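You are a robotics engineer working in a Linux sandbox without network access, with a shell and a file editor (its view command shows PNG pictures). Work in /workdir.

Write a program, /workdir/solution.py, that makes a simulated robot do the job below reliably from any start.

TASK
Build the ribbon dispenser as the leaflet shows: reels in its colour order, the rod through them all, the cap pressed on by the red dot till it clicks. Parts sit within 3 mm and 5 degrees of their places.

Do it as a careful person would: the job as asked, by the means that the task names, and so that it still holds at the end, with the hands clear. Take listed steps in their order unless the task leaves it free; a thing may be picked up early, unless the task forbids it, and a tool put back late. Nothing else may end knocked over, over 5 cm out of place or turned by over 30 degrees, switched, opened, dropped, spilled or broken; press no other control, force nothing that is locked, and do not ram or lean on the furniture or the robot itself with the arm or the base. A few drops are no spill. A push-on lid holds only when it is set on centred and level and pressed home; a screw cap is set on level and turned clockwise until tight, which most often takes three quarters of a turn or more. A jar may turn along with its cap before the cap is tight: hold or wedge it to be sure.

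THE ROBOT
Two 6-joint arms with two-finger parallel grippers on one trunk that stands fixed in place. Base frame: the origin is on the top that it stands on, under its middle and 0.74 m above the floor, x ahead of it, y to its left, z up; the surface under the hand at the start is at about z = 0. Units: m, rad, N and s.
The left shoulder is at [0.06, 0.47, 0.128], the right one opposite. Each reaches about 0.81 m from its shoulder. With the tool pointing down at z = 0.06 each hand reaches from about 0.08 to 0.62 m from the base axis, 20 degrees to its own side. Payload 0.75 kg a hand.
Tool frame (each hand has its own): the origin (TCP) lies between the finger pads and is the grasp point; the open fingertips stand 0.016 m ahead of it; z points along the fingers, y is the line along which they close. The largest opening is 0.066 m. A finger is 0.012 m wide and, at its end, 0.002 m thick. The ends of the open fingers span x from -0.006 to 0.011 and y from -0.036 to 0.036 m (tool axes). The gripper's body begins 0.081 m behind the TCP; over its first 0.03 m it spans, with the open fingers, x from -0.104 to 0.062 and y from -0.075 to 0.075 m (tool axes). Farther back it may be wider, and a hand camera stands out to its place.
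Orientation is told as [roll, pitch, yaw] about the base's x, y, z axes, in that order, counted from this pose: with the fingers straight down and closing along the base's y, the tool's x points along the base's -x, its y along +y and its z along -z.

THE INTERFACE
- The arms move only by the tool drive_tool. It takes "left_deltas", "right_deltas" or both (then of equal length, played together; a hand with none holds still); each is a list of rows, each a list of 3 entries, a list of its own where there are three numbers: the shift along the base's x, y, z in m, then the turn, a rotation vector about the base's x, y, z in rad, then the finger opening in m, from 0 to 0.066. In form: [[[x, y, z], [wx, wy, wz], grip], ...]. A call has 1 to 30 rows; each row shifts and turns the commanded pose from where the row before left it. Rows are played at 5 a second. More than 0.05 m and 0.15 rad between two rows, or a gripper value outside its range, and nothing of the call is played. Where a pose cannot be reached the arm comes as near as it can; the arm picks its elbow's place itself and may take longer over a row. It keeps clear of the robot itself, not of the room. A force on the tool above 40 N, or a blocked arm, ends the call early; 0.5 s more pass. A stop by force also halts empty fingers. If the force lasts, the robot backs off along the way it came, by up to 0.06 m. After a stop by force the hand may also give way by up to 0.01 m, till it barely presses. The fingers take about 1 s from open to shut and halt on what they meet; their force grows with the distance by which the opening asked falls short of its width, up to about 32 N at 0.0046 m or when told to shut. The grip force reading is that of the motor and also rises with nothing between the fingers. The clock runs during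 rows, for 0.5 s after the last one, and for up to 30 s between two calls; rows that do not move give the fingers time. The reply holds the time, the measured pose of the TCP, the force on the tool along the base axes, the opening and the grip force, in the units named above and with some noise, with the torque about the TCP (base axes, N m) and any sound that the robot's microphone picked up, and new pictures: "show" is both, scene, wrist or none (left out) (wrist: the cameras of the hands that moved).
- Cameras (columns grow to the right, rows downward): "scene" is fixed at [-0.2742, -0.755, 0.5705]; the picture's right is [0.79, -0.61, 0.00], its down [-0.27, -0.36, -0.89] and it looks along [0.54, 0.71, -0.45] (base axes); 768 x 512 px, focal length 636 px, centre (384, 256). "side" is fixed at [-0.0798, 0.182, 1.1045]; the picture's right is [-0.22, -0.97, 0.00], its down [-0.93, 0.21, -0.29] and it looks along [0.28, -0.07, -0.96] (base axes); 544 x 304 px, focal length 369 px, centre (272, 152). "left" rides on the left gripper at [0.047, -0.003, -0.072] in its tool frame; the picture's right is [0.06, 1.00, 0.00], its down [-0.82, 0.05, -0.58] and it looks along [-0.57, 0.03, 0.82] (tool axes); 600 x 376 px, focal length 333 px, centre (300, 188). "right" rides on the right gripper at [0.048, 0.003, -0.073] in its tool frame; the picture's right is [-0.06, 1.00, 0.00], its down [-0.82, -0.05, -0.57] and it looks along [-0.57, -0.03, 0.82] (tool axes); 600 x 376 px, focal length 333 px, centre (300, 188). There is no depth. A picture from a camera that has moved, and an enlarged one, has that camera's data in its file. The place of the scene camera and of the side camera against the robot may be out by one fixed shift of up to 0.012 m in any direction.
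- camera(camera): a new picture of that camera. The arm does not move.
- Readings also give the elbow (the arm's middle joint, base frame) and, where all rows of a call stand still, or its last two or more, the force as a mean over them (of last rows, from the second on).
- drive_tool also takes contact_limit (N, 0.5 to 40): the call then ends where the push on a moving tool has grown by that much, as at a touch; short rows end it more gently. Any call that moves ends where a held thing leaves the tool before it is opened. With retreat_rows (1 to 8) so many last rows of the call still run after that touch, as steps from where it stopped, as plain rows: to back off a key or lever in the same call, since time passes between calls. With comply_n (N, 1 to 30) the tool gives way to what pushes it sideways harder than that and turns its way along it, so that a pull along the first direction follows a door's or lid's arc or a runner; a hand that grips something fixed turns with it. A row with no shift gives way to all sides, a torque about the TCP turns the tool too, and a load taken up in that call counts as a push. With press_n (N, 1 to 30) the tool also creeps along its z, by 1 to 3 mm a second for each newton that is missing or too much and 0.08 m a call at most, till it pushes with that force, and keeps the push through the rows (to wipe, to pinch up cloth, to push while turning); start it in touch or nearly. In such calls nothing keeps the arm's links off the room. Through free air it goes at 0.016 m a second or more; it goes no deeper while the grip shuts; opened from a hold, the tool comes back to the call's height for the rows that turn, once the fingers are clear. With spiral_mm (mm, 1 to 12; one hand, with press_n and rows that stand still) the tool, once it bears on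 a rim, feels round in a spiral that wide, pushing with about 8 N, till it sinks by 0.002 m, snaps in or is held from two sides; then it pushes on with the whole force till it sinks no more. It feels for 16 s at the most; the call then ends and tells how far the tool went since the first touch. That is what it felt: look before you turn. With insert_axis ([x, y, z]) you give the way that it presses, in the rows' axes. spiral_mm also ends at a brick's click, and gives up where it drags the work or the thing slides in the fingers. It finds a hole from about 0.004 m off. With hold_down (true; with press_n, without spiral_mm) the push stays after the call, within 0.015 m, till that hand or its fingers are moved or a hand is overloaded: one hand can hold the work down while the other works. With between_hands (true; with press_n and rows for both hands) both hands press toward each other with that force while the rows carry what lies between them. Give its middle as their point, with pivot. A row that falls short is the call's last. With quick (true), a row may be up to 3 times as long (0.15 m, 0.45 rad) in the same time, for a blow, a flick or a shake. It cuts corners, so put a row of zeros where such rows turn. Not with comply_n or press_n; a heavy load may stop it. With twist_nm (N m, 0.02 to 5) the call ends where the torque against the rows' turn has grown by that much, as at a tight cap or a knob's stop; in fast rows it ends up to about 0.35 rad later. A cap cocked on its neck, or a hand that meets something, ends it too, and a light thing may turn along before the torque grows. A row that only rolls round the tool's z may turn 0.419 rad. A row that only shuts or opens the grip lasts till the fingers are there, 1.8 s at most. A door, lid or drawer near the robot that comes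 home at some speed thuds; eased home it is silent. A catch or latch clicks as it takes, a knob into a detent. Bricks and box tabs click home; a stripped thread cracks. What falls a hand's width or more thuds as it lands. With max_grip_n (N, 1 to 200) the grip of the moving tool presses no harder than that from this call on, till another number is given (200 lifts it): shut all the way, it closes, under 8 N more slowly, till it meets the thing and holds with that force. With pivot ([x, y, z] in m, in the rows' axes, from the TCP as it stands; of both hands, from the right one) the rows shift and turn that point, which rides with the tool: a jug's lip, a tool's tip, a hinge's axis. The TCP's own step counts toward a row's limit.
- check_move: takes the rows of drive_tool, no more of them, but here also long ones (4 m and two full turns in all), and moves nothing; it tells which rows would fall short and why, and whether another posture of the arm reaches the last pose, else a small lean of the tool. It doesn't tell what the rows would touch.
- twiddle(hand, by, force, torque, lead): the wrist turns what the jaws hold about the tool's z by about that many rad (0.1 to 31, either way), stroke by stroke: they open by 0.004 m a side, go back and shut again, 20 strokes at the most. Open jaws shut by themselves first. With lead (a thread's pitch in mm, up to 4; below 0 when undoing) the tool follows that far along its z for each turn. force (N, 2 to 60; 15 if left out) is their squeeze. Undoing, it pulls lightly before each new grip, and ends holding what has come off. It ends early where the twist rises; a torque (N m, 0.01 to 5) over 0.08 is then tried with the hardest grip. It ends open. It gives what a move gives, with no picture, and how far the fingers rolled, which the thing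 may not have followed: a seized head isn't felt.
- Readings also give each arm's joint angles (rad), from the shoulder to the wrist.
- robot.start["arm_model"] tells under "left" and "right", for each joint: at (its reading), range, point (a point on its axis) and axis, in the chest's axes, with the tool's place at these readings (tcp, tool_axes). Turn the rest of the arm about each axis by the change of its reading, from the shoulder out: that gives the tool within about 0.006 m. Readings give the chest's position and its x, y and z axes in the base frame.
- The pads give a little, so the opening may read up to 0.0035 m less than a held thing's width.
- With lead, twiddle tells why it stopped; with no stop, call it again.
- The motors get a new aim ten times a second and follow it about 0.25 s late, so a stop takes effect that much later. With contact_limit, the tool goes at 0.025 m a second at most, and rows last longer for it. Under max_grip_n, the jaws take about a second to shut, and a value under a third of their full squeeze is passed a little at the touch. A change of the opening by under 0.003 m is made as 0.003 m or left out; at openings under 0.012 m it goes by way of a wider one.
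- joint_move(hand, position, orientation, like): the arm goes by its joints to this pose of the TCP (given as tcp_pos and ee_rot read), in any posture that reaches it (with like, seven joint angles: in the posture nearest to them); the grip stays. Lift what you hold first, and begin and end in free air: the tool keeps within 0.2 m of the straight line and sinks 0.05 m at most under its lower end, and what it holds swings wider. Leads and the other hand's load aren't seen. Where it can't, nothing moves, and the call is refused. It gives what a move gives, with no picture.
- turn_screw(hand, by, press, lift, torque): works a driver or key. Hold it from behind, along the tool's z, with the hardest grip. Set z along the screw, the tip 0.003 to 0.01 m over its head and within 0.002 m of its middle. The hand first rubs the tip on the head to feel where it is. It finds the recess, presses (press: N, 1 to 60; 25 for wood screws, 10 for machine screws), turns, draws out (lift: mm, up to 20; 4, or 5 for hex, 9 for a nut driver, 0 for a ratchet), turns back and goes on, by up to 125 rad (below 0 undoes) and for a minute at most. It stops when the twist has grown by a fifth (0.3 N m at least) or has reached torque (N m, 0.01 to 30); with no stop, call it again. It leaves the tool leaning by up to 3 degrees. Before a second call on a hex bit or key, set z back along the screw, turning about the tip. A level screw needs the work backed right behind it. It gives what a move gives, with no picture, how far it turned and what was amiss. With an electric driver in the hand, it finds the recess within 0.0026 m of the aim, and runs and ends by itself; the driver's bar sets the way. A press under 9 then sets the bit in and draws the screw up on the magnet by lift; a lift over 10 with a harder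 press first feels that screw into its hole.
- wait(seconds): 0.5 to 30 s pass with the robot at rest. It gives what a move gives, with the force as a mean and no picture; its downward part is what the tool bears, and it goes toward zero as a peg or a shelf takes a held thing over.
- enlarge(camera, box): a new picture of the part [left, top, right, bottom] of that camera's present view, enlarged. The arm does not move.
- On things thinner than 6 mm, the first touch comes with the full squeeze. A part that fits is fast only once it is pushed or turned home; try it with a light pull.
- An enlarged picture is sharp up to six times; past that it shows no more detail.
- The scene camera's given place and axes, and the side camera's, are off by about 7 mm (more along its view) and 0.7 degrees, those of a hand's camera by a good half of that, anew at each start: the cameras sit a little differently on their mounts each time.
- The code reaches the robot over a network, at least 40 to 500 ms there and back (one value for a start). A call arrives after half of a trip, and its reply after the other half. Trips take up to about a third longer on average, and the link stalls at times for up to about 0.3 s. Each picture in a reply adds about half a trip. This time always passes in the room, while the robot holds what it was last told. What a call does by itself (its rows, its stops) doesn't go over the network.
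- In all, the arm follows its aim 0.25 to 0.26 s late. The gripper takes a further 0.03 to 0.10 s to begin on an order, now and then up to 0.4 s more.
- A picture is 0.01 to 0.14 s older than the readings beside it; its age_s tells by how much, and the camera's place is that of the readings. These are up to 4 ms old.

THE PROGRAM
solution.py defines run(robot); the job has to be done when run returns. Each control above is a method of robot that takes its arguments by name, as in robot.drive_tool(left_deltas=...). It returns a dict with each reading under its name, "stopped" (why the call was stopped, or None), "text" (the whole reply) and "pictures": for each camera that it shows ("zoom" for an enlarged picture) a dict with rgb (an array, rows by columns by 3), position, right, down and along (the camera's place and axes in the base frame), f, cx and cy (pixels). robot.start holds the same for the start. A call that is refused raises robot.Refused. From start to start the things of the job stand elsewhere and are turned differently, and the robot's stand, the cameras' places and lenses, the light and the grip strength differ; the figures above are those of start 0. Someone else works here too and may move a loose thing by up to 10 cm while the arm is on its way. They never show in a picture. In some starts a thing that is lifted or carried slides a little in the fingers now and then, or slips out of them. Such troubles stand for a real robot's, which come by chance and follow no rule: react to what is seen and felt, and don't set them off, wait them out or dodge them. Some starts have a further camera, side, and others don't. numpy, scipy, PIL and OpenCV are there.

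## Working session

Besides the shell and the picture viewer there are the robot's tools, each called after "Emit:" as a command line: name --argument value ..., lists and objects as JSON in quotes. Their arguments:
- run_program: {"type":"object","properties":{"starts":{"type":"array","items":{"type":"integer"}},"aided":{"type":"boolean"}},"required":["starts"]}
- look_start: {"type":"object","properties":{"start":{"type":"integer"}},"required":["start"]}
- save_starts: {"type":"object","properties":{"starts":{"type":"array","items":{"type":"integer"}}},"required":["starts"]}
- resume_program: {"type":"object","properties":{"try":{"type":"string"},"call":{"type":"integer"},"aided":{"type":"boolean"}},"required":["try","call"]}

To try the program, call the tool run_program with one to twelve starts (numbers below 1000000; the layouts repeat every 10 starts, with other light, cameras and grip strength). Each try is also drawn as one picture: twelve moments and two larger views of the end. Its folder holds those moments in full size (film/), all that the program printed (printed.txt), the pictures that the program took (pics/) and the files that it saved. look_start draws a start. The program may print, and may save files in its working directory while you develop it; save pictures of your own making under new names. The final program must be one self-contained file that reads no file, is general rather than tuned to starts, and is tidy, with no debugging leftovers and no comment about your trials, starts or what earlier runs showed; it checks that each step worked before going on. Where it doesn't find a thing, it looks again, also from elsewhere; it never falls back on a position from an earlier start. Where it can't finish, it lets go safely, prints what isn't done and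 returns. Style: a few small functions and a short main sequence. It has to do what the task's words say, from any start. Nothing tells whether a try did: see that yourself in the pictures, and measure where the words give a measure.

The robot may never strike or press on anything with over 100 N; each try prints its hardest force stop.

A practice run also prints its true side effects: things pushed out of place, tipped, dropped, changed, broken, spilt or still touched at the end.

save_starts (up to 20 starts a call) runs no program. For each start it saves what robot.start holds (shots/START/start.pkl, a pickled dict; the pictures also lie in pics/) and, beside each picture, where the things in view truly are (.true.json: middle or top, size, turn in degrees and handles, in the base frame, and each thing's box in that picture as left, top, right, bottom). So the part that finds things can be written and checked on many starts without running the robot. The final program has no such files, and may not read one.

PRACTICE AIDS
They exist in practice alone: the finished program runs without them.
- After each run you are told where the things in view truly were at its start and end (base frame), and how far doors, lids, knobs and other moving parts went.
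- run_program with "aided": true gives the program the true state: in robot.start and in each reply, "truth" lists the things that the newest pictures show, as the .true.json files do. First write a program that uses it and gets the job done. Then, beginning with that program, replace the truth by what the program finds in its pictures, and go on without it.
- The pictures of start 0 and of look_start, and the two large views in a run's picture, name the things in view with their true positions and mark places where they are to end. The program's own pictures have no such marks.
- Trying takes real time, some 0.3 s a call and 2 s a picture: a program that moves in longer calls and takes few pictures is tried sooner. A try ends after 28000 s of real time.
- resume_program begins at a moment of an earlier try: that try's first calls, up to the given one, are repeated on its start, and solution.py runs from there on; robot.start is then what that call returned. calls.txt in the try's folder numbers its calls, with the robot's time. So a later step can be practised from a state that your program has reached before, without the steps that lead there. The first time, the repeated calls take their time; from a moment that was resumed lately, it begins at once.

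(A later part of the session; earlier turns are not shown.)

```bash
cd /workdir && cat src/c_fit.py src/d_arm.py
```

```text
# ---------------------------------------------------------------- fitting shapes to pictures

class Body:
    """A shape at a pose. A fit may move it by about its slack (mm and degrees, own axes), and with its carrier."""

    def __init__(self, shape, at, slack=None, carrier=None):
        self.shape, self.pose, self.guess, self.slack, self.carrier = shape, at, at, slack, carrier
        self.match, self.seen, self.doubt = 0.0, 0.0, None


class View:
    """A picture and the pose of its camera (x to the right, y down, z ahead)."""

    def __init__(self, picture, at):
        self.pose, self.rgb = at, picture["rgb"]
        self.image = cv2.GaussianBlur(np.sqrt(self.rgb.astype(np.float32) + 4) * 16, (0, 0), 0.8)
        self.f, self.centre = picture["f"], np.array([picture["cx"], picture["cy"]]) - 0.5
        self.size = np.array(self.rgb.shape[1::-1])

    def project(self, points):
        local = carry(inv(self.pose), points)
        return self.f * local[..., :2] / np.maximum(local[..., 2:], 1e-3) + self.centre

    def inside(self, pixels, margin=0):
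        return np.all((pixels >= margin) & (pixels <= self.size - 1 - margin), axis=-1)

    def sample(self, pixels, image=None):
        pixels = pixels.astype(np.float32)
        image = self.image if image is None else image
        return cv2.remap(image, pixels[..., 0], pixels[..., 1], cv2.INTER_LINEAR, borderMode=cv2.BORDER_REPLICATE)


def visible_edges(view, body, bodies):
    """The body's edge points that the view shows: their own coordinates, pixel normals and pixel lengths."""
    dots = body.shape.dots
    to_eye = unit(carry(inv(body.pose), view.pose[:3, 3]) - dots[:, :3])
    front, other = (dots[:, 6:9] * to_eye).sum(1), (dots[:, 9:12] * to_eye).sum(1)
    dots = dots[np.where(dots[:, 12] > 0, front * other < 0, np.maximum(front, other) > 0.03)]
    dots = dots[view.inside(view.project(carry(body.pose, dots[:, :3])), 3)]
    dots = dots[~hidden(view.pose[:3, 3], carry(body.pose, dots[:, :3]), bodies)]
    pixels = view.project(carry(body.pose, dots[:, :3]))
    along = view.project(carry(body.pose, dots[:, :3] + dots[:, 3:6] * dots[:, 13:])) - pixels
    return dots[:, :3], unit(along[:, ::-1] * [1, -1]), np.linalg.norm(along, axis=1)


def edge_candidates(view, pixels, normals, reach):
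    """The four strongest colour steps along each normal, as offsets in pixels and strengths."""
    steps = np.arange(-reach - 1, reach + 1.01, 0.5)
    line = pixels[:, None] + steps[None, :, None] * normals[:, None]
    side = normals[:, None, ::-1] * [1, -1]
    colours = sum(view.sample(line + k * side) for k in (-1.5, 0, 1.5)) / 3
    slope = np.linalg.norm(colours[:, 2:] - colours[:, :-2], axis=2)
    before, here, after = slope[:, :-2], slope[:, 1:-1], slope[:, 2:]
    strength = np.where((here >= before) & (here > after), here, 0)
    offset = steps[2:-2] + 0.25 * (before - after) / np.minimum(before - 2 * here + after, -1e-6)
    best = np.argsort(-strength, axis=1)[:, :4]
    return np.take_along_axis(offset, best, 1), np.take_along_axis(strength, best, 1)


class Trace:
    """The edge points of one body in one view, with the places where the picture may show them."""

    def __init__(self, view, body, bodies, reach):
        self.view, self.body = view, body
        self.points, self.normals, length = visible_edges(view, body, bodies)
        self.share = np.minimum(length / 4, 1)
        if len(self.points):
            self.pixels = view.project(carry(body.pose, self.points))
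            self.offsets, strength = edge_candidates(view, self.pixels, self.normals, reach)
            self.trust = np.clip(strength - 1.5, 0, None) ** 2 / (strength ** 2 + 25)

    def misses(self, spread):
        """How far the likeliest colour step lies from each edge point, and how much it counts."""
        moved = ((self.view.project(carry(self.body.pose, self.points)) - self.pixels) * self.normals).sum(1)
        misses = self.offsets - moved[:, None]
        weights = self.trust * np.exp(-0.5 * (misses / spread) ** 2)
        rows, best = np.arange(len(misses)), weights.argmax(1)
        return misses[rows, best], weights[rows, best]

    def slopes(self, mover):
        """The pixels by which the edge points move along their normals as that body moves."""
        if mover not in (self.body, self.body.carrier):
            return np.zeros((len(self.points), 6))
        world = carry(self.body.pose, self.points)
        local = carry(inv(self.view.pose), world)
        pull = np.c_[self.normals, -(self.normals * local[:, :2]).sum(1) / local[:, 2]] * self.view.f / local[:, 2:]
        pull = pull @ self.view.pose[:3, :3].T @ mover.pose[:3, :3]
        return np.c_[pull, np.cross(carry(inv(mover.pose), world), pull)]


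def fit(views, bodies, covers, reaches=(10, 5, 3)):
    """Move the bodies until their edges lie on those in the pictures."""
    stiffness = np.concatenate([body.slack * RADIANS for body in bodies]) ** -2.0
    for reach in reaches:
        traces = [Trace(view, body, [*bodies, *covers], reach) for view in views for body in bodies]
        traces = [trace for trace in traces if len(trace.points)]
        for spread in reach * np.array([0.6, 0.5, 0.4, 0.3, 0.25, 0.25]):
            normal = np.diag(stiffness)
            right = -stiffness * np.concatenate([twist(inv(body.guess) @ body.pose) for body in bodies])
            for trace in traces:
                misses, weights = trace.misses(spread)
                slopes = np.hstack([trace.slopes(body) for body in bodies])
                weighted = slopes.T * weights * trace.share / spread ** 2
                normal, right = normal + weighted @ slopes, right + weighted @ misses
            for body, step in zip(bodies, np.linalg.solve(normal, right).reshape(-1, 6)):
                motion = body.pose @ untwist(step) @ inv(body.pose)
                body.pose = motion @ body.pose
                for load in (other for other in bodies if other.carrier is body):
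                    load.pose, load.guess = motion @ load.pose, motion @ load.guess
    for body, doubt in zip(bodies, np.sqrt(np.diag(np.linalg.inv(normal))).reshape(-1, 6)):
        own = [trace for trace in traces if trace.body is body]
        body.doubt, body.seen = doubt, sum(trace.share.sum() for trace in own)
        body.match = sum(trace.share @ np.minimum(3 * trace.misses(1.0)[1], 1) for trace in own) / max(body.seen, 1)


def fitted(views, shape, guess, covers, slack, reaches=(10, 5, 3)):
    body = Body(shape, guess, slack)
    fit(views, [body], covers, reaches)
    return body


def merit(body):
    return body.match * body.seen ** 0.25


def best_fit(views, shape, guesses, covers, slack, good=0.9):
    """Fit from the first guess and, unless that fits well, from the others: one of those must do clearly better."""
    body = fitted(views, shape, guesses[0], covers, slack)
    if body.match > good:
        return body
    rival = max((fitted(views, shape, guess, covers, slack) for guess in guesses[1:]), key=merit)
    return rival if merit(rival) > 1.05 * merit(body) and rival.match > body.match else body


# ---------------------------------------------------------------- the arms

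OPEN = 66.0
JOINTS = [0, 1, 3, 4, 5, 6]
BENT = np.array([-np.inf, -np.inf, 0.45, -np.inf, -np.inf, -np.inf])
CAMERA_MOUNT = {"left": untwist(np.array([47.6, -3.0, -73.3, -0.490, -0.461, 1.459])),
                "right": untwist(np.array([47.5, 2.9, -74.0, -0.469, -0.498, 1.574]))}


class Trouble(Exception):
    """A step did not work."""


class Arm:
    """One arm. Its poses are true ones: the readings with the errors of the joints and the tool taken out."""

    def __init__(self, robot, side):
        self.robot, self.side = robot, side
        model, chest = robot.start["arm_model"][side], 1000 * np.array(robot.start["chest position"])
        self.pivots, self.axes = 1000 * np.array(model["point"])[JOINTS] + chest, unit(np.array(model["axis"])[JOINTS])
        self.zero, self.limits = np.array(model["at"])[JOINTS], np.array(model["range"])[JOINTS]
        self.home = pose(1000 * np.array(model["tcp"]) + chest,
                         Rotation.from_matrix(np.transpose(model["tool_axes"])).as_matrix())
        self.errors, self.sag = np.zeros(12), np.zeros(6)
        self.grip, self.eye, self.mounted, self.clicked = OPEN, CAMERA_MOUNT[side], False, False
        self.read(robot.start)
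        self.aim = self.joints

    def chain(self, joints):
        """The tool's pose at these joint angles, and how it moves with each of them."""
        frame, pivots, axes = np.eye(4), [], []
        for pivot, axis, angle in zip(self.pivots, self.axes, joints - self.zero):
            pivots.append(carry(frame, pivot))
            axes.append(frame[:3, :3] @ axis)
            frame = frame @ pose(pivot, spin(angle * axis)) @ pose(-pivot)
        tool = frame @ self.home
        return tool, np.vstack([np.cross(axes, tool[:3, 3] - pivots).T, np.transpose(axes)])

    def solve(self, goal, joints):
        joints = np.maximum(joints, BENT)
        for _ in range(20):
            tool, slopes = self.chain(joints)
            step = np.linalg.solve(slopes, way(tool, goal))
            joints = joints + step / max(1, np.abs(step).max() / 0.3)
            if np.abs(step).max() < 1e-4:
                return joints
        raise Trouble(f"the {self.side} arm does not reach far enough")

    def read(self, reply):
        axes = Rotation.from_euler("xyz", reply[f"{self.side}_ee_rot"]).as_matrix() @ np.diag([-1, 1, -1])
        told = pose(1000 * np.array(reply[f"{self.side}_tcp_pos"]), axes)
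        self.joints = np.array(reply[f"{self.side}_joint angles"])[JOINTS]
        with suppress(Trouble):
            self.joints = self.solve(told, self.joints)
        self.opening, self.force = 1000 * reply[f"{self.side}_opening"], np.array(reply[f"{self.side}_force"])
        self.clicked |= any(sound in str(reply.get("heard")) for sound in ("snap", "click"))

    def tool(self, joints):
        return self.chain(joints + self.errors[:6])[0] @ untwist(self.errors[6:])

    @property
    def at(self):
        return self.tool(self.joints)

    def path(self, goals, pace=25):
        """The joint readings, row by row, along straight lines through these poses."""
        start, path = self.at, [self.joints]
        for goal in goals:
            step = way(start, goal)
            count = int(max(np.linalg.norm(step[:3]), 250 * np.linalg.norm(step[3:])) / pace) + 1
            for share in np.arange(1, count + 1) / count:
                tool = moved(start, share * step) @ inv(untwist(self.errors[6:]))
                path.append(self.solve(tool, path[-1] + self.errors[:6]) - self.errors[:6])
            start = goal
        if np.any(path[1:] < self.limits[:, 0] + 0.02) or np.any(path[1:] > self.limits[:, 1] - 0.02):
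            raise Trouble(f"a joint of the {self.side} arm is at its end")

    def rows(self, aims, whole=False):
        tools, rows = [self.chain(aim)[0] for aim in (self.aim, *aims)], []
        for start, end in zip(tools, tools[1:]):
            step = way(start, end) * [0.001, 0.001, 0.001, 1, 1, 1]
            count = 1 if whole else int(max(np.linalg.norm(step[:3]) / 0.049, np.linalg.norm(step[3:]) / 0.149)) + 1
            rows += [[(step[:3] / count).tolist(), (step[3:] / count).tolist(), self.grip / 1000]] * count
        return rows

    def reaches(self, *goals):
        try:
            rows = self.rows([self.path(goals[:count + 1])[-1] + self.sag for count in range(len(goals))], whole=True)
        except Trouble:
            return False
        text = self.robot.check_move(**{f"{self.side}_deltas": rows})["text"]
        if "would fall short" in text: say("   unreachable", text[:300].replace("\n", " "))
        return "would fall short" not in text

    def dead_band(self, at):
        """By how much each joint's aim must lead to beat its friction, which grows with the shoulder's load."""
        reach = np.linalg.norm((carry(at, -200 * Z) - self.pivots[0])[:2])
        return np.array([2.1, np.interp(reach, (200, 400), (12.3, 17.8)), 6.4, 0.9, 2.7, 0.9]) / 1000

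    def move(self, *goals, pace=25, free=True):
        """Go through the poses. In free air, what is left of the way goes into the sag."""
        path = self.path(goals, pace)
        steps = np.diff(path, axis=0)
        senses = np.sign(steps) * (np.abs(steps) > 0.0005)
        leads = senses * self.dead_band(goals[-1])
        aims = [path[0] + leads[0], *(path[1:] + leads)]
        play({self: np.array([*aims, aims[-1], aims[-1], path[-1]]) + self.sag})
        if free:
            miss = np.clip((path[-1] - self.joints) * np.abs(senses[-1]), -0.025, 0.025)
            self.sag = self.sag + (0.8 if np.abs(path[-1] - path[0]).max() > 0.1 else 0.5) * miss

    def settle(self, *goals, within=1.2, pace=25):
        """Go through the poses and end close to the last one, unless something is in the way."""
        sag = self.sag
        self.move(*goals, pace=pace)
        for _ in range(7):
            distance, angle = gap(self.at, goals[-1])
            if self.force[2] > 16 and distance > 2:
                self.sag = sag
                raise Trouble(f"the {self.side} hand met something")
            if max(distance, 2 * angle) < within:
                break
            self.move(goals[-1])

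    def relax(self):
        play({self: [self.joints + self.sag] * 3})

    def fingers(self, opening):
        self.grip = opening
        play({self: [self.aim] * 3})

    def look(self):
        return View(self.robot.camera(camera=self.side)["pictures"][self.side], self.at @ self.eye)


def play(plans):
    """Move the arms together through their joint aims."""
    robot, rows = next(iter(plans)).robot, {arm: arm.rows(aims) for arm, aims in plans.items()}
    for first in range(0, max(map(len, rows.values())), 30):
        reply = robot.drive_tool(**{f"{arm.side}_deltas": rows[arm][first:first + 30] for arm in plans})
        cut_short = reply["stopped"] or "out of reach" in reply["text"]
        for arm, aims in plans.items():
            arm.read(reply)
            arm.aim = arm.joints + arm.sag if cut_short else aims[-1]
        if cut_short:
            raise Trouble(f"a move was cut short: {reply['stopped'] or 'out of reach'}")
```

```bash
cd /workdir && cat src/e_see.py src/f_bench.py
```

```text
# ---------------------------------------------------------------- finding things by colour and outline

HUES = {"red": (-2, 10, 0.35), "dark": (19, 10.5, 0.13), "pale": (34.5, 6.5, 0.18),
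        "yellow": (48, 8, 0.35), "green": (128, 25, 0.2), "blue": (223, 15, 0.3)}
TABLE = np.mgrid[-90:430:5, -520:520:5, :1].reshape(3, -1).T


def colour_mask(view, colour):
    """Where the picture has this colour, with the pale table top taken as white."""
    image = cv2.GaussianBlur(view.rgb.astype(np.float32), (0, 0), 1) + 1
    low, high = image.min(axis=2), image.max(axis=2)
    white = np.median(image[(low > 0.6 * high) & (low >= 0.75 * np.percentile(low, 97))], axis=0)
    hue, saturation, value = cv2.split(cv2.cvtColor(image / white, cv2.COLOR_RGB2HSV))
    middle, width, least = HUES[colour]
    return (np.abs((hue - middle + 180) % 360 - 180) < width) & (saturation > least) & (value > 0.08)


def silhouette(view, bodies):
    mask = np.zeros(view.rgb.shape[:2], np.uint8)
    for body in bodies:
        for corners in body.shape.corners:
            pixels = view.project(carry(body.pose, corners))
            if np.abs(pixels).max() < 1e5:
                cv2.fillConvexPoly(mask, cv2.convexHull(pixels.round().astype(np.int32)), 1)
    return mask > 0


def colour_evidence(view, colour, covers):
    """+1 where the picture has the colour, -1 where it has not, 0 behind the covers and on its rim."""
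    evidence = np.where(colour_mask(view, colour), 1, -1) * ~silhouette(view, covers)
    evidence[[0, -1]] = evidence[:, [0, -1]] = 0
    return evidence.astype(np.float32)


def probes(shape):
    """Points just inside a shape, and points on a wider outline round it."""
    dots = shape.dots[np.linspace(0, len(shape.dots) - 1, 90).astype(int)]
    inner = dots[:, :3] - 2.5 * unit(dots[:, 6:9] + dots[:, 9:12])
    low, high = dots[:, :3].min(axis=0), dots[:, :3].max(axis=0)
    return inner, (dots[:, :3] + 12 * (2 * dots[:, :3] - low - high) / (high - low) * [1, 1, 0.3])[::2]


def colour_guesses(view, shape, evidence, lie):
    """The poses, lying so on the table, at which the shape covers a patch of the colour best: some for each patch."""
    inner, outer = (carry(lie, points) for points in probes(shape))
    patches = cv2.connectedComponents((cv2.dilate(evidence, np.ones((7, 7))) > 0).astype(np.uint8))[1]
    places = TABLE[view.inside(view.project(TABLE + inner.mean(axis=0) * Z))]
    labels = patches[tuple(view.project(places + inner.mean(axis=0) * Z).astype(int).T[::-1])]
    places, labels = places[labels > 0], labels[labels > 0]
    turns = [turn(Z, yaw) @ shift(*-inner.mean(axis=0)[:2]) for yaw in range(0, 360, 10)] if len(places) else []

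    def backing(points):
        return view.sample(view.project(places[:, None] + points), evidence).mean(axis=1)

    scores = np.array([backing(carry(turned, inner)) - 0.5 * backing(carry(turned, outer)) for turned in turns])
    guesses = []
    for label in sorted(set(labels), key=lambda label: -scores[:, labels == label].max())[:4]:
        own, ranked = [], np.where(labels == label, scores, 0)
        for i, j in zip(*np.unravel_index(np.argsort(-ranked, axis=None)[:300], ranked.shape)):
            guess = pose(places[j]) @ turns[i] @ lie
            if ranked[i, j] > 0.4 and len(own) < 8 and all(np.any(np.greater(gap(guess, g), (16, 15))) for g in own):
                own.append(guess)
        guesses += own
    return guesses


def search(view, shape, colour, height, covers, slack=(10, 10, 1, 1, 1, 8), whole=None, solid=0.0):
    """The best fit of the shape (or of a whole that it carries) to a patch of its colour, apart from the covers.
    The colour has to fill the share `solid` of it, which tells a thing from its drawing."""
    evidence, steps = colour_evidence(view, colour, covers), (-12, -6, 0, 6, 12)

    def likely(body):
        inside = evidence[silhouette(view, [body])]
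        filled = (inside > 0).sum() >= solid * (inside != 0).sum()
        return filled and all(gap(body.pose, cover.pose)[0] > 20 for cover in covers)

    rough = [fitted([view], whole or shape, guess, covers, slack, (16, 10, 5, 3))
             for guess in colour_guesses(view, shape, evidence, shift(z=height))]
    fine = [best_fit([view], body.shape, around(body.pose, steps, steps), covers, slack, good=0.95)
            for body in sorted(filter(likely, rough), key=merit)[-2:]]
    return max(filter(likely, fine), key=merit, default=None)


# ---------------------------------------------------------------- what is where

REEL_ORDER = ("red", "yellow", "green", "blue")
AXIS = shift(0, 10, 48.5)
ARM_DOUBT = np.r_[[0.03] * 6, 1, 1, 1, 0.01, 0.01, 0.01]
SHAFT_HOLD, KNOB_HOLD = (52, 0, 6), (-15, 0, 0)


@dataclass(eq=False)
class Part:
    """A part of the kit. It lies loose at a pose, is in a hand, or is on the base at a pose in the base's frame."""

    name: str
    shape: Shape
    colour: str
    heights: tuple      # of its origin: on its rest, and on the bare table
    width: float        # between the fingers
    holds: list         # the tool's place on it, its lean and its roll round the part, the best first
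    seat: np.ndarray    # its place in the base's frame
    play: tuple         # how freely it lies there
    clear: tuple        # the offset from the seat at which it is clear of everything
    pose = on_base = in_hand = hand = taken = None
    searches = 0


def kit():
    def holds(place, leans, roll=0):
        return [(place, lean, roll) for lean in leans]

    cheeks = [Part("cheek", CHEEK, "pale", (49, 41), 56, holds((0, 0, -3), (20, 25, 30, 15, 35, 10, 0, -8)),
                   AXIS @ shift(x), (0.5, 0.3, 0.5, 0.5, 1, 0.5), (x / 40, 0, 35)) for x in (-80, 80)]
    reels = [Part(f"{colour} reel", REEL, colour, (38, 28), 55,
                  holds((inward, 0, 3), (20, 25, 15, 30)) + holds((inward, 0, 10), (15, 5, -10), -28)
                  + holds((inward, 0, 3), (10, 0)), AXIS @ shift(x), (2, 0.5, 0.5, 1, 1.5, 1.5), (2 * inward, 0, 70))
             for colour, x, inward in zip(REEL_ORDER, (-60, -20, 20, 60), (3, 0, 0, -3))]
    rod = Part("rod", ROD, "dark", (24, 11), 8, holds(SHAFT_HOLD, (15, 10, 20, 5, 0, -5)),
               AXIS @ shift(-86), (3, 1, 1.5, 1, 1, 0.7), (-222, 0, 0))
    cap = Part("cap", CAP, "red", (20, 11), 22, holds((4, 0, 12.5), (20, 15, 10, 5, 0, -5, -10)),
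               AXIS @ shift(99), (3, 1, 1, 1, 2, 2), (35, 0, 0))
    bar_holds = [hold for x, roll in itertools.product((0, 40), (0, -13, -26))
                 for hold in holds((x, 0, 13.5), (5, -5, 12, -10), roll)]
    bar = Part("guide bar", BAR, "dark", (24, 6), 18, bar_holds,
               shift(0, -39, 27), (0.7, 0.7, 3, 2, 2, 0.5), (0, -4, 45))
    return cheeks, reels, rod, cap, bar


class Bench:
    def __init__(self, robot):
        self.left, self.right = Arm(robot, "left"), Arm(robot, "right")
        self.cheeks, self.reels, self.rod, self.cap, self.bar = kit()
        self.parts = [*self.cheeks, *self.reels, self.rod, self.cap, self.bar]
        self.base = self.level = self.helper = self.post = None
        self.lost = True
        self.doubt = np.diag(np.r_[ARM_DOUBT, ARM_DOUBT, 100, 100, 1] ** 2)

    def where(self, part):
        if part.hand:
            return part.hand.at @ part.in_hand
        return part.pose if part.on_base is None else self.base @ part.on_base

    def off_seat(self, part):
        """How far the part is from its place, in millimetres and degrees."""
        return twist(inv(self.base @ part.seat) @ self.where(part)) / RADIANS

    def threaded(self, part):
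        return part is self.rod and self.off_seat(part)[0] > -183 and np.linalg.norm(self.off_seat(part)[1:3]) < 15

    def other(self, arm):
        return self.left if arm is self.right else self.right

    def held(self, arm):
        return next((part for part in self.parts if part.hand is arm), None)

    def placed(self):
        return [part for part in self.parts if part.on_base is not None]

    def assembly(self):
        """The base and what is on it, as one shape."""
        shape = Shape().add(BASE, pose())
        for part in self.placed():
            shape.add(part.shape, part.on_base)
        return shape

    def covers(self, but=()):
        """Everything known that may hide something from a camera."""
        bodies = [Body(part.shape, self.where(part)) for part in self.parts
                  if part not in but and self.where(part) is not None]
        bodies += [Body(BASE, self.base)] if self.base is not None and BASE not in but else []
        return [Body(hand_cover(arm.opening), arm.at) for arm in (self.left, self.right)] + bodies

    def learn(self, arm, seen):
        """The base lies flat and mostly stays put: what a sight of it says against that is an error of the arm."""
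        if self.level is None:
            self.level = shift(*seen.pose[:2, 3]) @ turn(Z, heading(seen.pose))
        tool, slopes = arm.at, np.zeros((6, 27))
        own = np.hstack([arm.chain(arm.joints + arm.errors[:6])[1], np.kron(np.eye(2), tool[:3, :3])])
        own[:3] += np.cross(own[3:].T, seen.pose[:3, 3] - tool[:3, 3]).T
        slopes[:, np.arange(12) + 12 * (arm is self.right)], slopes[[0, 1, 5], [24, 25, 26]] = -own, 1
        to_base = np.kron(np.eye(2), self.level[:3, :3].T)
        slopes, miss = to_base @ slopes, to_base @ way(self.level, seen.pose)
        noise = np.diag((2 * seen.doubt) ** 2 + (RADIANS * [0.4, 0.4, 0.4, 0.15, 0.15, 0.15]) ** 2)
        for push in ([0.3, 0.3, 0.002], [100, 100, 1]):
            doubt = self.doubt + np.diag(np.r_[np.zeros(24), push] ** 2)
            weights = np.linalg.inv(slopes @ doubt @ slopes.T + noise)
            say("   learn", arm.side, miss / RADIANS, "chi", miss @ weights @ miss)
            if miss @ weights @ miss < 25:
                gain = doubt @ slopes.T @ weights
                step, self.doubt = gain @ miss, doubt - gain @ slopes @ doubt
                self.left.errors, self.right.errors = self.left.errors + step[:12], self.right.errors + step[12:24]
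                self.level = moved(self.level, np.r_[step[24:26], 0, 0, 0, step[26]])
                break
        self.base = arm.at @ inv(tool) @ seen.pose

    def locate(self, view, slack=2, sweep=True):
        """The base as the view shows it, with the parts on it as further landmarks."""
        at, slack = self.base, slack * np.array([1, 1, 1, 0.3, 0.3, 0.5])
        covers = self.covers(but=[BASE, *self.placed()])
        if sweep:
            guesses = around(at, (-3, 3), (-2, 2)) + around(at, range(-18, 19, 6), range(-12, 13, 6))
            at = best_fit([view], self.assembly(), guesses, covers, slack, good=0.87).pose
        base = Body(BASE, at, slack)
        bodies = [base, *(Body(part.shape, at @ part.on_base, part.play, base) for part in self.placed())]
        fit([view], bodies, covers, (5, 3) if sweep else (10, 5, 3))
        note(f"sight {tw(inv(self.base) @ base.pose).round(1)}", view, bodies, covers)
        if sweep and sum((body.match - 0.63) * body.seen for body in bodies) <= 0:
            self.lost = True
            raise Trouble("the base is not where it was")
        return base

    def sight(self, arm, slack=2, sweep=True):
        """A picture by this hand, in which the base is found; its camera's pose is given in the base's frame."""
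        view = arm.look()
        base = self.locate(view, slack, sweep)
        view.pose = inv(base.pose) @ view.pose
        self.learn(arm, base)
        return view

    def follow(self):
        """See how far the base has slid since the last watch, by the helper's camera, which has stood still."""
        view = self.helper.look()
        view.pose = self.post
        self.base = self.base @ untwist(twist(inv(self.base) @ self.locate(view).pose) * [1, 1, 0, 0, 0, 1])

    def measure(self, part, views, guesses, slack):
        """Fit a part that is in a hand or on the base to the pictures. Tells how well they show it, 0 if not."""
        body = best_fit(views, part.shape, guesses, self.covers(but=[part]), slack)
        for view in views: note(f"measure {part.name} {tw(inv(guesses[0]) @ body.pose).round(1)}", view, [body], self.covers(but=[part]))
        shown = body.match > 0.65 and body.seen > 20
        if shown and part.hand:
            part.in_hand = inv(part.hand.at) @ body.pose
        elif shown:
            part.on_base = inv(self.base) @ body.pose
        return shown * body.match

    def check_grip(self, part, views):
        """See how the part sits in the fingers; it may have slid and turned there."""
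        before, size = self.where(part), np.linalg.norm(carry(part.in_hand, part.shape.dots[:, :3]), axis=1).max()
        roll = 1.5 if part.shape is CHEEK else 0.05
        for xs, zs in (((-5, 0, 5), (-4, 0, 4, 8)), (range(-15, 16, 5), range(-4, 25, 4))):
            slips = around(before, xs, (0,), zs, np.arange(-2, 3) * 280 / size, part.hand.at)
            match = self.measure(part, views, [self.where(part), *slips[1:]], (2, 0.7, 2, roll, 3, 1.5))
            if match > 0.77:
                return
        if not match:
            raise Trouble(f"the {part.name} is not seen in the fingers")

    def watch(self, arm):
        """See where the base is, and how the part in this hand sits in it; the helper adds a second picture."""
        part = self.held(arm)
        if self.helper and self.threaded(part):
            return self.follow()
        views = [self.sight(self.helper), self.sight(arm, sweep=False)] if self.helper else [self.sight(arm)]
        for view in views:
            view.pose = self.base @ view.pose
        self.post = views[0].pose
        if part and not self.threaded(part):
            self.check_grip(part, views)
        return views
```

```bash
cd /workdir && sed -n 1,290p src/g_job.py
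```

```text
# ---------------------------------------------------------------- getting about

def tool_pose(place, yaw=0.0, lean=0.0):
    """Fingers down, leaning away from the camera; at yaw 0 the camera looks along x."""
    return pose(place) @ turn(Z, yaw + 180) @ turn(X, 180) @ turn(Y, -lean)


def hold_pose(arm, place, lean):
    """The tool on a part: the fingers close across the rod's line, and the camera is on the arm's own side."""
    return tool_pose(place, 180 if arm.side == "right" else 0, lean)


def lookout(arm, x, y, lean):
    """A pose high on the arm's own side, from which its camera looks down and toward the other side."""
    side = 1 if arm.side == "left" else -1
    return tool_pose((x, side * y, 290), -90 * side, lean)


def raised(at, height=135):
    return shift(z=max(0, height - at[2, 3])) @ at


def travel(arm, goal, height=135):
    """Go up, across and down to the goal, or straight there if it is close."""
    if gap(arm.at, goal)[0] > 25:
        climb = [raised(arm.at, height)] if arm.at[2, 3] < height else []
        arm.move(*climb, raised(goal, height))
    arm.settle(goal, within=2.5)


def park(arm):
    if gap(arm.at, lookout(arm, 250, 440, 0))[0] > 40:
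        travel(arm, lookout(arm, 250, 440, 0))


# ---------------------------------------------------------------- looking for things

MIDDLE, OUTER, INNER, NEAR = (180, 260, -10), (240, 380, -22), (240, 250, -22), (70, 270, -22)
LOOKOUTS = [MIDDLE, INNER, NEAR, OUTER, (290, 200, -12), (110, 160, -15)]
POSTS = {"right": ((-110, 10), 210, 205, (210, 204, 197, 190)), "left": ((-45, -39), 200, 170, (45, 35, 25, 15, 5, -5))}
MAST = (-50, 0)
RESTS = {ROD: (ROD_REST, shift(-85.5, 0, 24)), BAR: (BOARD, shift(65, 0, 24))}


def mount_camera(arm, view):
    """Find where the camera sits on the hand, from the open fingers in its picture."""
    guesses = around(arm.at, (-6, -2, 2, 6), (-6, -2, 2, 6), (-5, 5), frame=view.pose)
    fingers = max((fitted([view], finger_shape(arm.opening), guess, (), (4, 4, 5, 0.4, 0.4, 0.4)) for guess in guesses),
                  key=merit)
    note("mount", view, [fingers], ())
    if fingers.match > 0.85:
        arm.eye, arm.mounted = inv(fingers.pose) @ view.pose, True
        view.pose = arm.at @ arm.eye


def find_base(bench, arm):
    """Find the base, then see it from two more sides, which also shows the errors of this arm."""
    bench.lost = True
    for place in LOOKOUTS:
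        travel(arm, lookout(arm, *place))
        view = arm.look()
        if not arm.mounted:
            mount_camera(arm, view)
        covers = bench.covers(but=[BASE, *bench.placed()])
        base = search(view, BASE, "pale", 0, covers, (10, 10, 8, 4, 4, 8), bench.assembly())
        note("base", view, [base] if base else [], covers)
        if arm.mounted and base and base.match > 0.8 and base.seen > 200:
            bench.learn(arm, base)
            for x, lean in ((170, 5), (110, 25)):
                travel(arm, bench.base @ hold_pose(arm, (x if arm is bench.right else -x, 10, 150), lean))
                bench.sight(arm, slack=5)
            bench.lost = False
            return
    raise Trouble("the base is not found")


def on_rest(view, part, rest, covers):
    """The part, fitted where it would lie on this rest, either way round."""
    guesses = [rest.pose @ turn(Z, yaw) @ RESTS[part.shape][1] for yaw in (0, 180)]
    return max((fitted([view], part.shape, guess, covers, (3, 1.5, 0.3, 1, 0.2, 1)) for guess in guesses), key=merit)


def facing_right(at):
    return at @ turn(Z, 180) if at[1, 0] > 0 else at


def recognise(bench, view, part):
    """The pose of a loose part, if the picture shows it."""
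    covers = bench.covers(but=[part])
    if part.shape in RESTS:
        rest = search(view, RESTS[part.shape][0], "dark", 0, covers)
        note("rest", view, [rest] if rest else [], covers)
        body = on_rest(view, part, rest, covers) if rest and rest.match > 0.8 else None
    else:
        body = search(view, part.shape, part.colour, part.heights[0], covers, solid=0.3 if part.shape is REEL else 0.68)
    note(part.name, view, [body] if body else [], covers)
    if not body or body.match < 0.7 or body.seen < 25:
        return None
    return body.pose if part is bench.rod else facing_right(body.pose)


def find(bench, arm, part):
    """Look from one place after another for the part, and for others like it."""
    first = NEAR if part in (bench.rod, bench.cap) else OUTER
    places = sorted(LOOKOUTS, key=lambda place: place != first)
    for _ in places:
        travel(arm, lookout(arm, *places[part.searches % len(places)]))
        part.searches += 1
        view = arm.look()
        for other in bench.parts:
            if other.shape is part.shape and bench.where(other) is None:
                other.pose = recognise(bench, view, other)
        if part.pose is not None:
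            return
    raise Trouble(f"the {part.name} is not found")


def look_closely(bench, arm, part):
    """The pose of the loose part under the hand, or None if it is not there."""
    view, covers, steps, slack = arm.look(), bench.covers(but=[part]), (-10, -5, 0, 5, 10), (5, 5, 3, 1, 1, 4)
    if part is bench.rod:
        rest = best_fit([view], ROD_REST, around(part.pose @ inv(RESTS[ROD][1]), steps, steps), bench.covers(), slack)
        note("pick rest", view, [rest], bench.covers())
        body = on_rest(view, part, rest, covers)
    else:
        yaws = (0, -30, 30, -60, 60, 90) if part is bench.cap else (0,)
        guesses = [guess for yaw in yaws for guess in around(facing_right(part.pose @ turn(Z, yaw)), steps, steps,
                                                             np.subtract(part.heights, part.pose[2, 3]))]
        body = best_fit([view], part.shape, guesses, covers, slack)
    note(f"pick {part.name} {tw(inv(part.pose) @ body.pose).round(1)} z {body.pose[2, 3]:.1f}", view, [body], covers)
    return body.pose if body.match > 0.7 else None


def post_helper(bench, arm):
    """Have this hand's camera watch from aside: the far end of a long part is hard to judge from the hand on it."""
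    target, distance, height, yaws = POSTS[arm.side]
    for yaw in yaws if bench.helper is None else ():
        goal = bench.base @ shift(*target) @ turn(Z, yaw) @ tool_pose((-distance, 0, height), 0, 10)
        if np.linalg.norm(goal[:2, 3] - MAST) > 130 and arm.reaches(goal):
            travel(arm, goal)
            say("helper", arm.side, yaw, goal[:3, 3])
            bench.helper = arm
            return


# ---------------------------------------------------------------- handling

NUDGES = [(0, 0), (0, 0), (0.7, 0), (-0.7, 0), (0, 0.7), (0, -0.7), (1.4, 0), (-1.4, 0)]


def nearby(arm, at, margin):
    """The pose moved by this margin toward the shoulder, away from it, and toward the trunk."""
    outward = unit((at[:3, 3] - arm.pivots[0]) * [1, 1, 0])
    return [pose(margin * sense) @ at for sense in (-outward, outward, -X)]


def choose_hold(bench, arm, part):
    """The tool's pose on the part and in the room, such that the arm reaches both the part and its seat."""
    for margin, (place, lean, roll) in itertools.product((10, 4, 0), part.holds):
        hold = hold_pose(arm, place, lean)
        grasp, seat = part.pose @ turn(X, roll) @ hold, bench.base @ part.seat
        ends = [end for at in (grasp, seat @ shift(*part.clear) @ hold, seat @ hold) for end in nearby(arm, at, margin)]
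        if arm.reaches(raised(grasp @ shift(z=-60)), grasp @ shift(z=-60), *ends):
            say("hold", place, lean, roll, "margin", margin)
            return hold, grasp
    part.pose = None
    raise Trouble(f"the {part.name} is out of reach")


def approach(bench, arm, part):
    """Bring the open hand over the part, until a close look shows it where it was thought to be."""
    arm.grip = OPEN
    for _ in range(5):
        if part.pose is None:
            find(bench, arm, part)
        hold, grasp = choose_hold(bench, arm, part)
        travel(arm, grasp @ shift(z=-60))
        expected, part.pose = part.pose, look_closely(bench, arm, part)
        if part.pose is not None and np.all(np.less(gap(expected @ hold, part.pose @ hold), (8, 5))):
            return hold, part.pose @ inv(expected) @ grasp
    raise Trouble(f"the {part.name} is not where it was seen")


def grasp_at(arm, grasp, width):
    arm.grip = min(OPEN, width + 20)
    arm.settle(grasp @ shift(z=-40), within=1.5)
    arm.settle(grasp, pace=12)
    arm.fingers(0)
    say("grip", arm.opening, tw(inv(grasp) @ arm.at))
    if not width - 7 < arm.opening < width + 3:
        raise Trouble("the fingers did not get hold")


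def pick(bench, arm, part):
    hold, grasp = approach(bench, arm, part)
    grasp_at(arm, grasp, part.width)
    part.hand, part.in_hand, part.taken = arm, inv(hold), (arm.joints, hold)
    arm.move(shift(z=15) @ arm.at, shift(z=15) @ arm.at @ shift(z=-40), pace=8, free=False)


def back_off(arm, opening):
    arm.fingers(opening)
    arm.move(arm.at @ shift(z=-60), pace=15, free=False)
    arm.grip = OPEN


def let_go(bench, part, opening):
    arm = part.hand
    part.on_base, part.hand = inv(bench.base) @ bench.where(part), None
    back_off(arm, opening)


def put_back(part, along=0):
    """Set the held part down where it was taken from, or this far along its length from there."""
    arm, (joints, hold) = part.hand, part.taken
    aside = pose(along * part.pose[:3, 0])
    goal = shift(z=3) @ aside @ arm.tool(joints) @ pose(inv(hold)[:3, 3] - part.in_hand[:3, 3])
    travel(arm, shift(z=15) @ goal @ shift(z=-40))
    arm.settle(shift(z=15) @ goal)
    arm.move(goal, pace=5, free=False)
    part.hand, part.pose = None, aside @ part.pose
    back_off(arm, min(OPEN, part.width + 20))


def aim_for(bench, part, offset):
    """The tool's pose at which the held part has this pose, counted from its seat."""
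    goal = bench.base @ part.seat @ offset @ inv(part.in_hand)
    if not -14 < np.degrees(np.arcsin(-goal[2, 0])) < 37:
        raise Trouble(f"the {part.name} has turned too far in the fingers")
    pad = carry(inv(part.in_hand), PAD)
    if part.shape is REEL and np.any((pad[:, 2] < 8) & (pad[:, 0] * np.sign(part.clear[0]) < -12)):
        raise Trouble(f"the {part.name} has slid so far that the fingers would catch the cheek")
    return goal


def bring(bench, arm, part):
    """Take the part, unless it is in the hand already, and hold it clear of its seat."""
    if not part.hand:
        pick(bench, arm, part)
    travel(arm, aim_for(bench, part, shift(*part.clear)))
    bench.watch(arm)


def line_up(bench, part, offset, within):
    """Bring the held part to this pose, counted from its seat, and correct by what the cameras see."""
    for _ in range(3):
        part.hand.settle(aim_for(bench, part, offset), within=within, pace=12)
        bench.watch(part.hand)
        miss = bench.off_seat(part) - twist(offset) / RADIANS
        say("line up", part.name, offset[:3, 3], miss, "in hand", tw(part.in_hand))
        if np.abs(miss).max() < 1.3 * within:
            return


def enter(bench, part, outward, mouth, depth, within):
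    """Start the held part into its hole, whose mouth it meets this far out from its seat."""
    arm = part.hand
    for pitch, yaw in NUDGES:
        nudge = shift(-pitch) @ turn(Y, pitch) @ turn(Z, yaw)
        line_up(bench, part, pose((mouth + 3) * outward) @ nudge, within)
        arm.move(aim_for(bench, part, pose((mouth - depth) * outward) @ nudge), pace=3, free=False)
        say("enter", part.name, bench.off_seat(part), arm.force)
        bench.watch(arm)
        say("entered", part.name, bench.off_seat(part), "in hand", tw(part.in_hand))
        if bench.off_seat(part)[:3] @ outward < mouth - 0.4 * depth:
            return
        arm.move(pose(bench.base[:3, :3] @ outward * 4) @ arm.at, free=False)
    raise Trouble(f"the {part.name} does not go in")


def lower(bench, part, height):
    """Push the held part down its hole until it is no higher than this above its seat."""
    for extra in (1.5, 2, 4, 6):
        if bench.off_seat(part)[2] > height:
            part.hand.move(aim_for(bench, part, shift(z=height - extra)), pace=3, free=False)
            say("lower", bench.off_seat(part), part.hand.force)


def slide(bench, rod, end, lift):
    """Push the rod on in short steps, a little high so that its tip stays low. If the base goes along, draw back."""
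    for attempt, (pitch, yaw) in enumerate(NUDGES[1:5]):
        start = bench.off_seat(rod)[0] - 8 * (attempt > 0)
        for x in np.linspace(start, end, int(abs(end - start) / 15) + 2):
            nudge = turn(Y, 0.3 * lift + pitch) @ turn(Z, yaw)
            rod.hand.move(aim_for(bench, rod, shift(x, 0, lift) @ nudge), pace=6)
            say("slide", x, bench.off_seat(rod), rod.hand.force)
            bench.watch(rod.hand)
            say("slid", x, bench.off_seat(rod))
```

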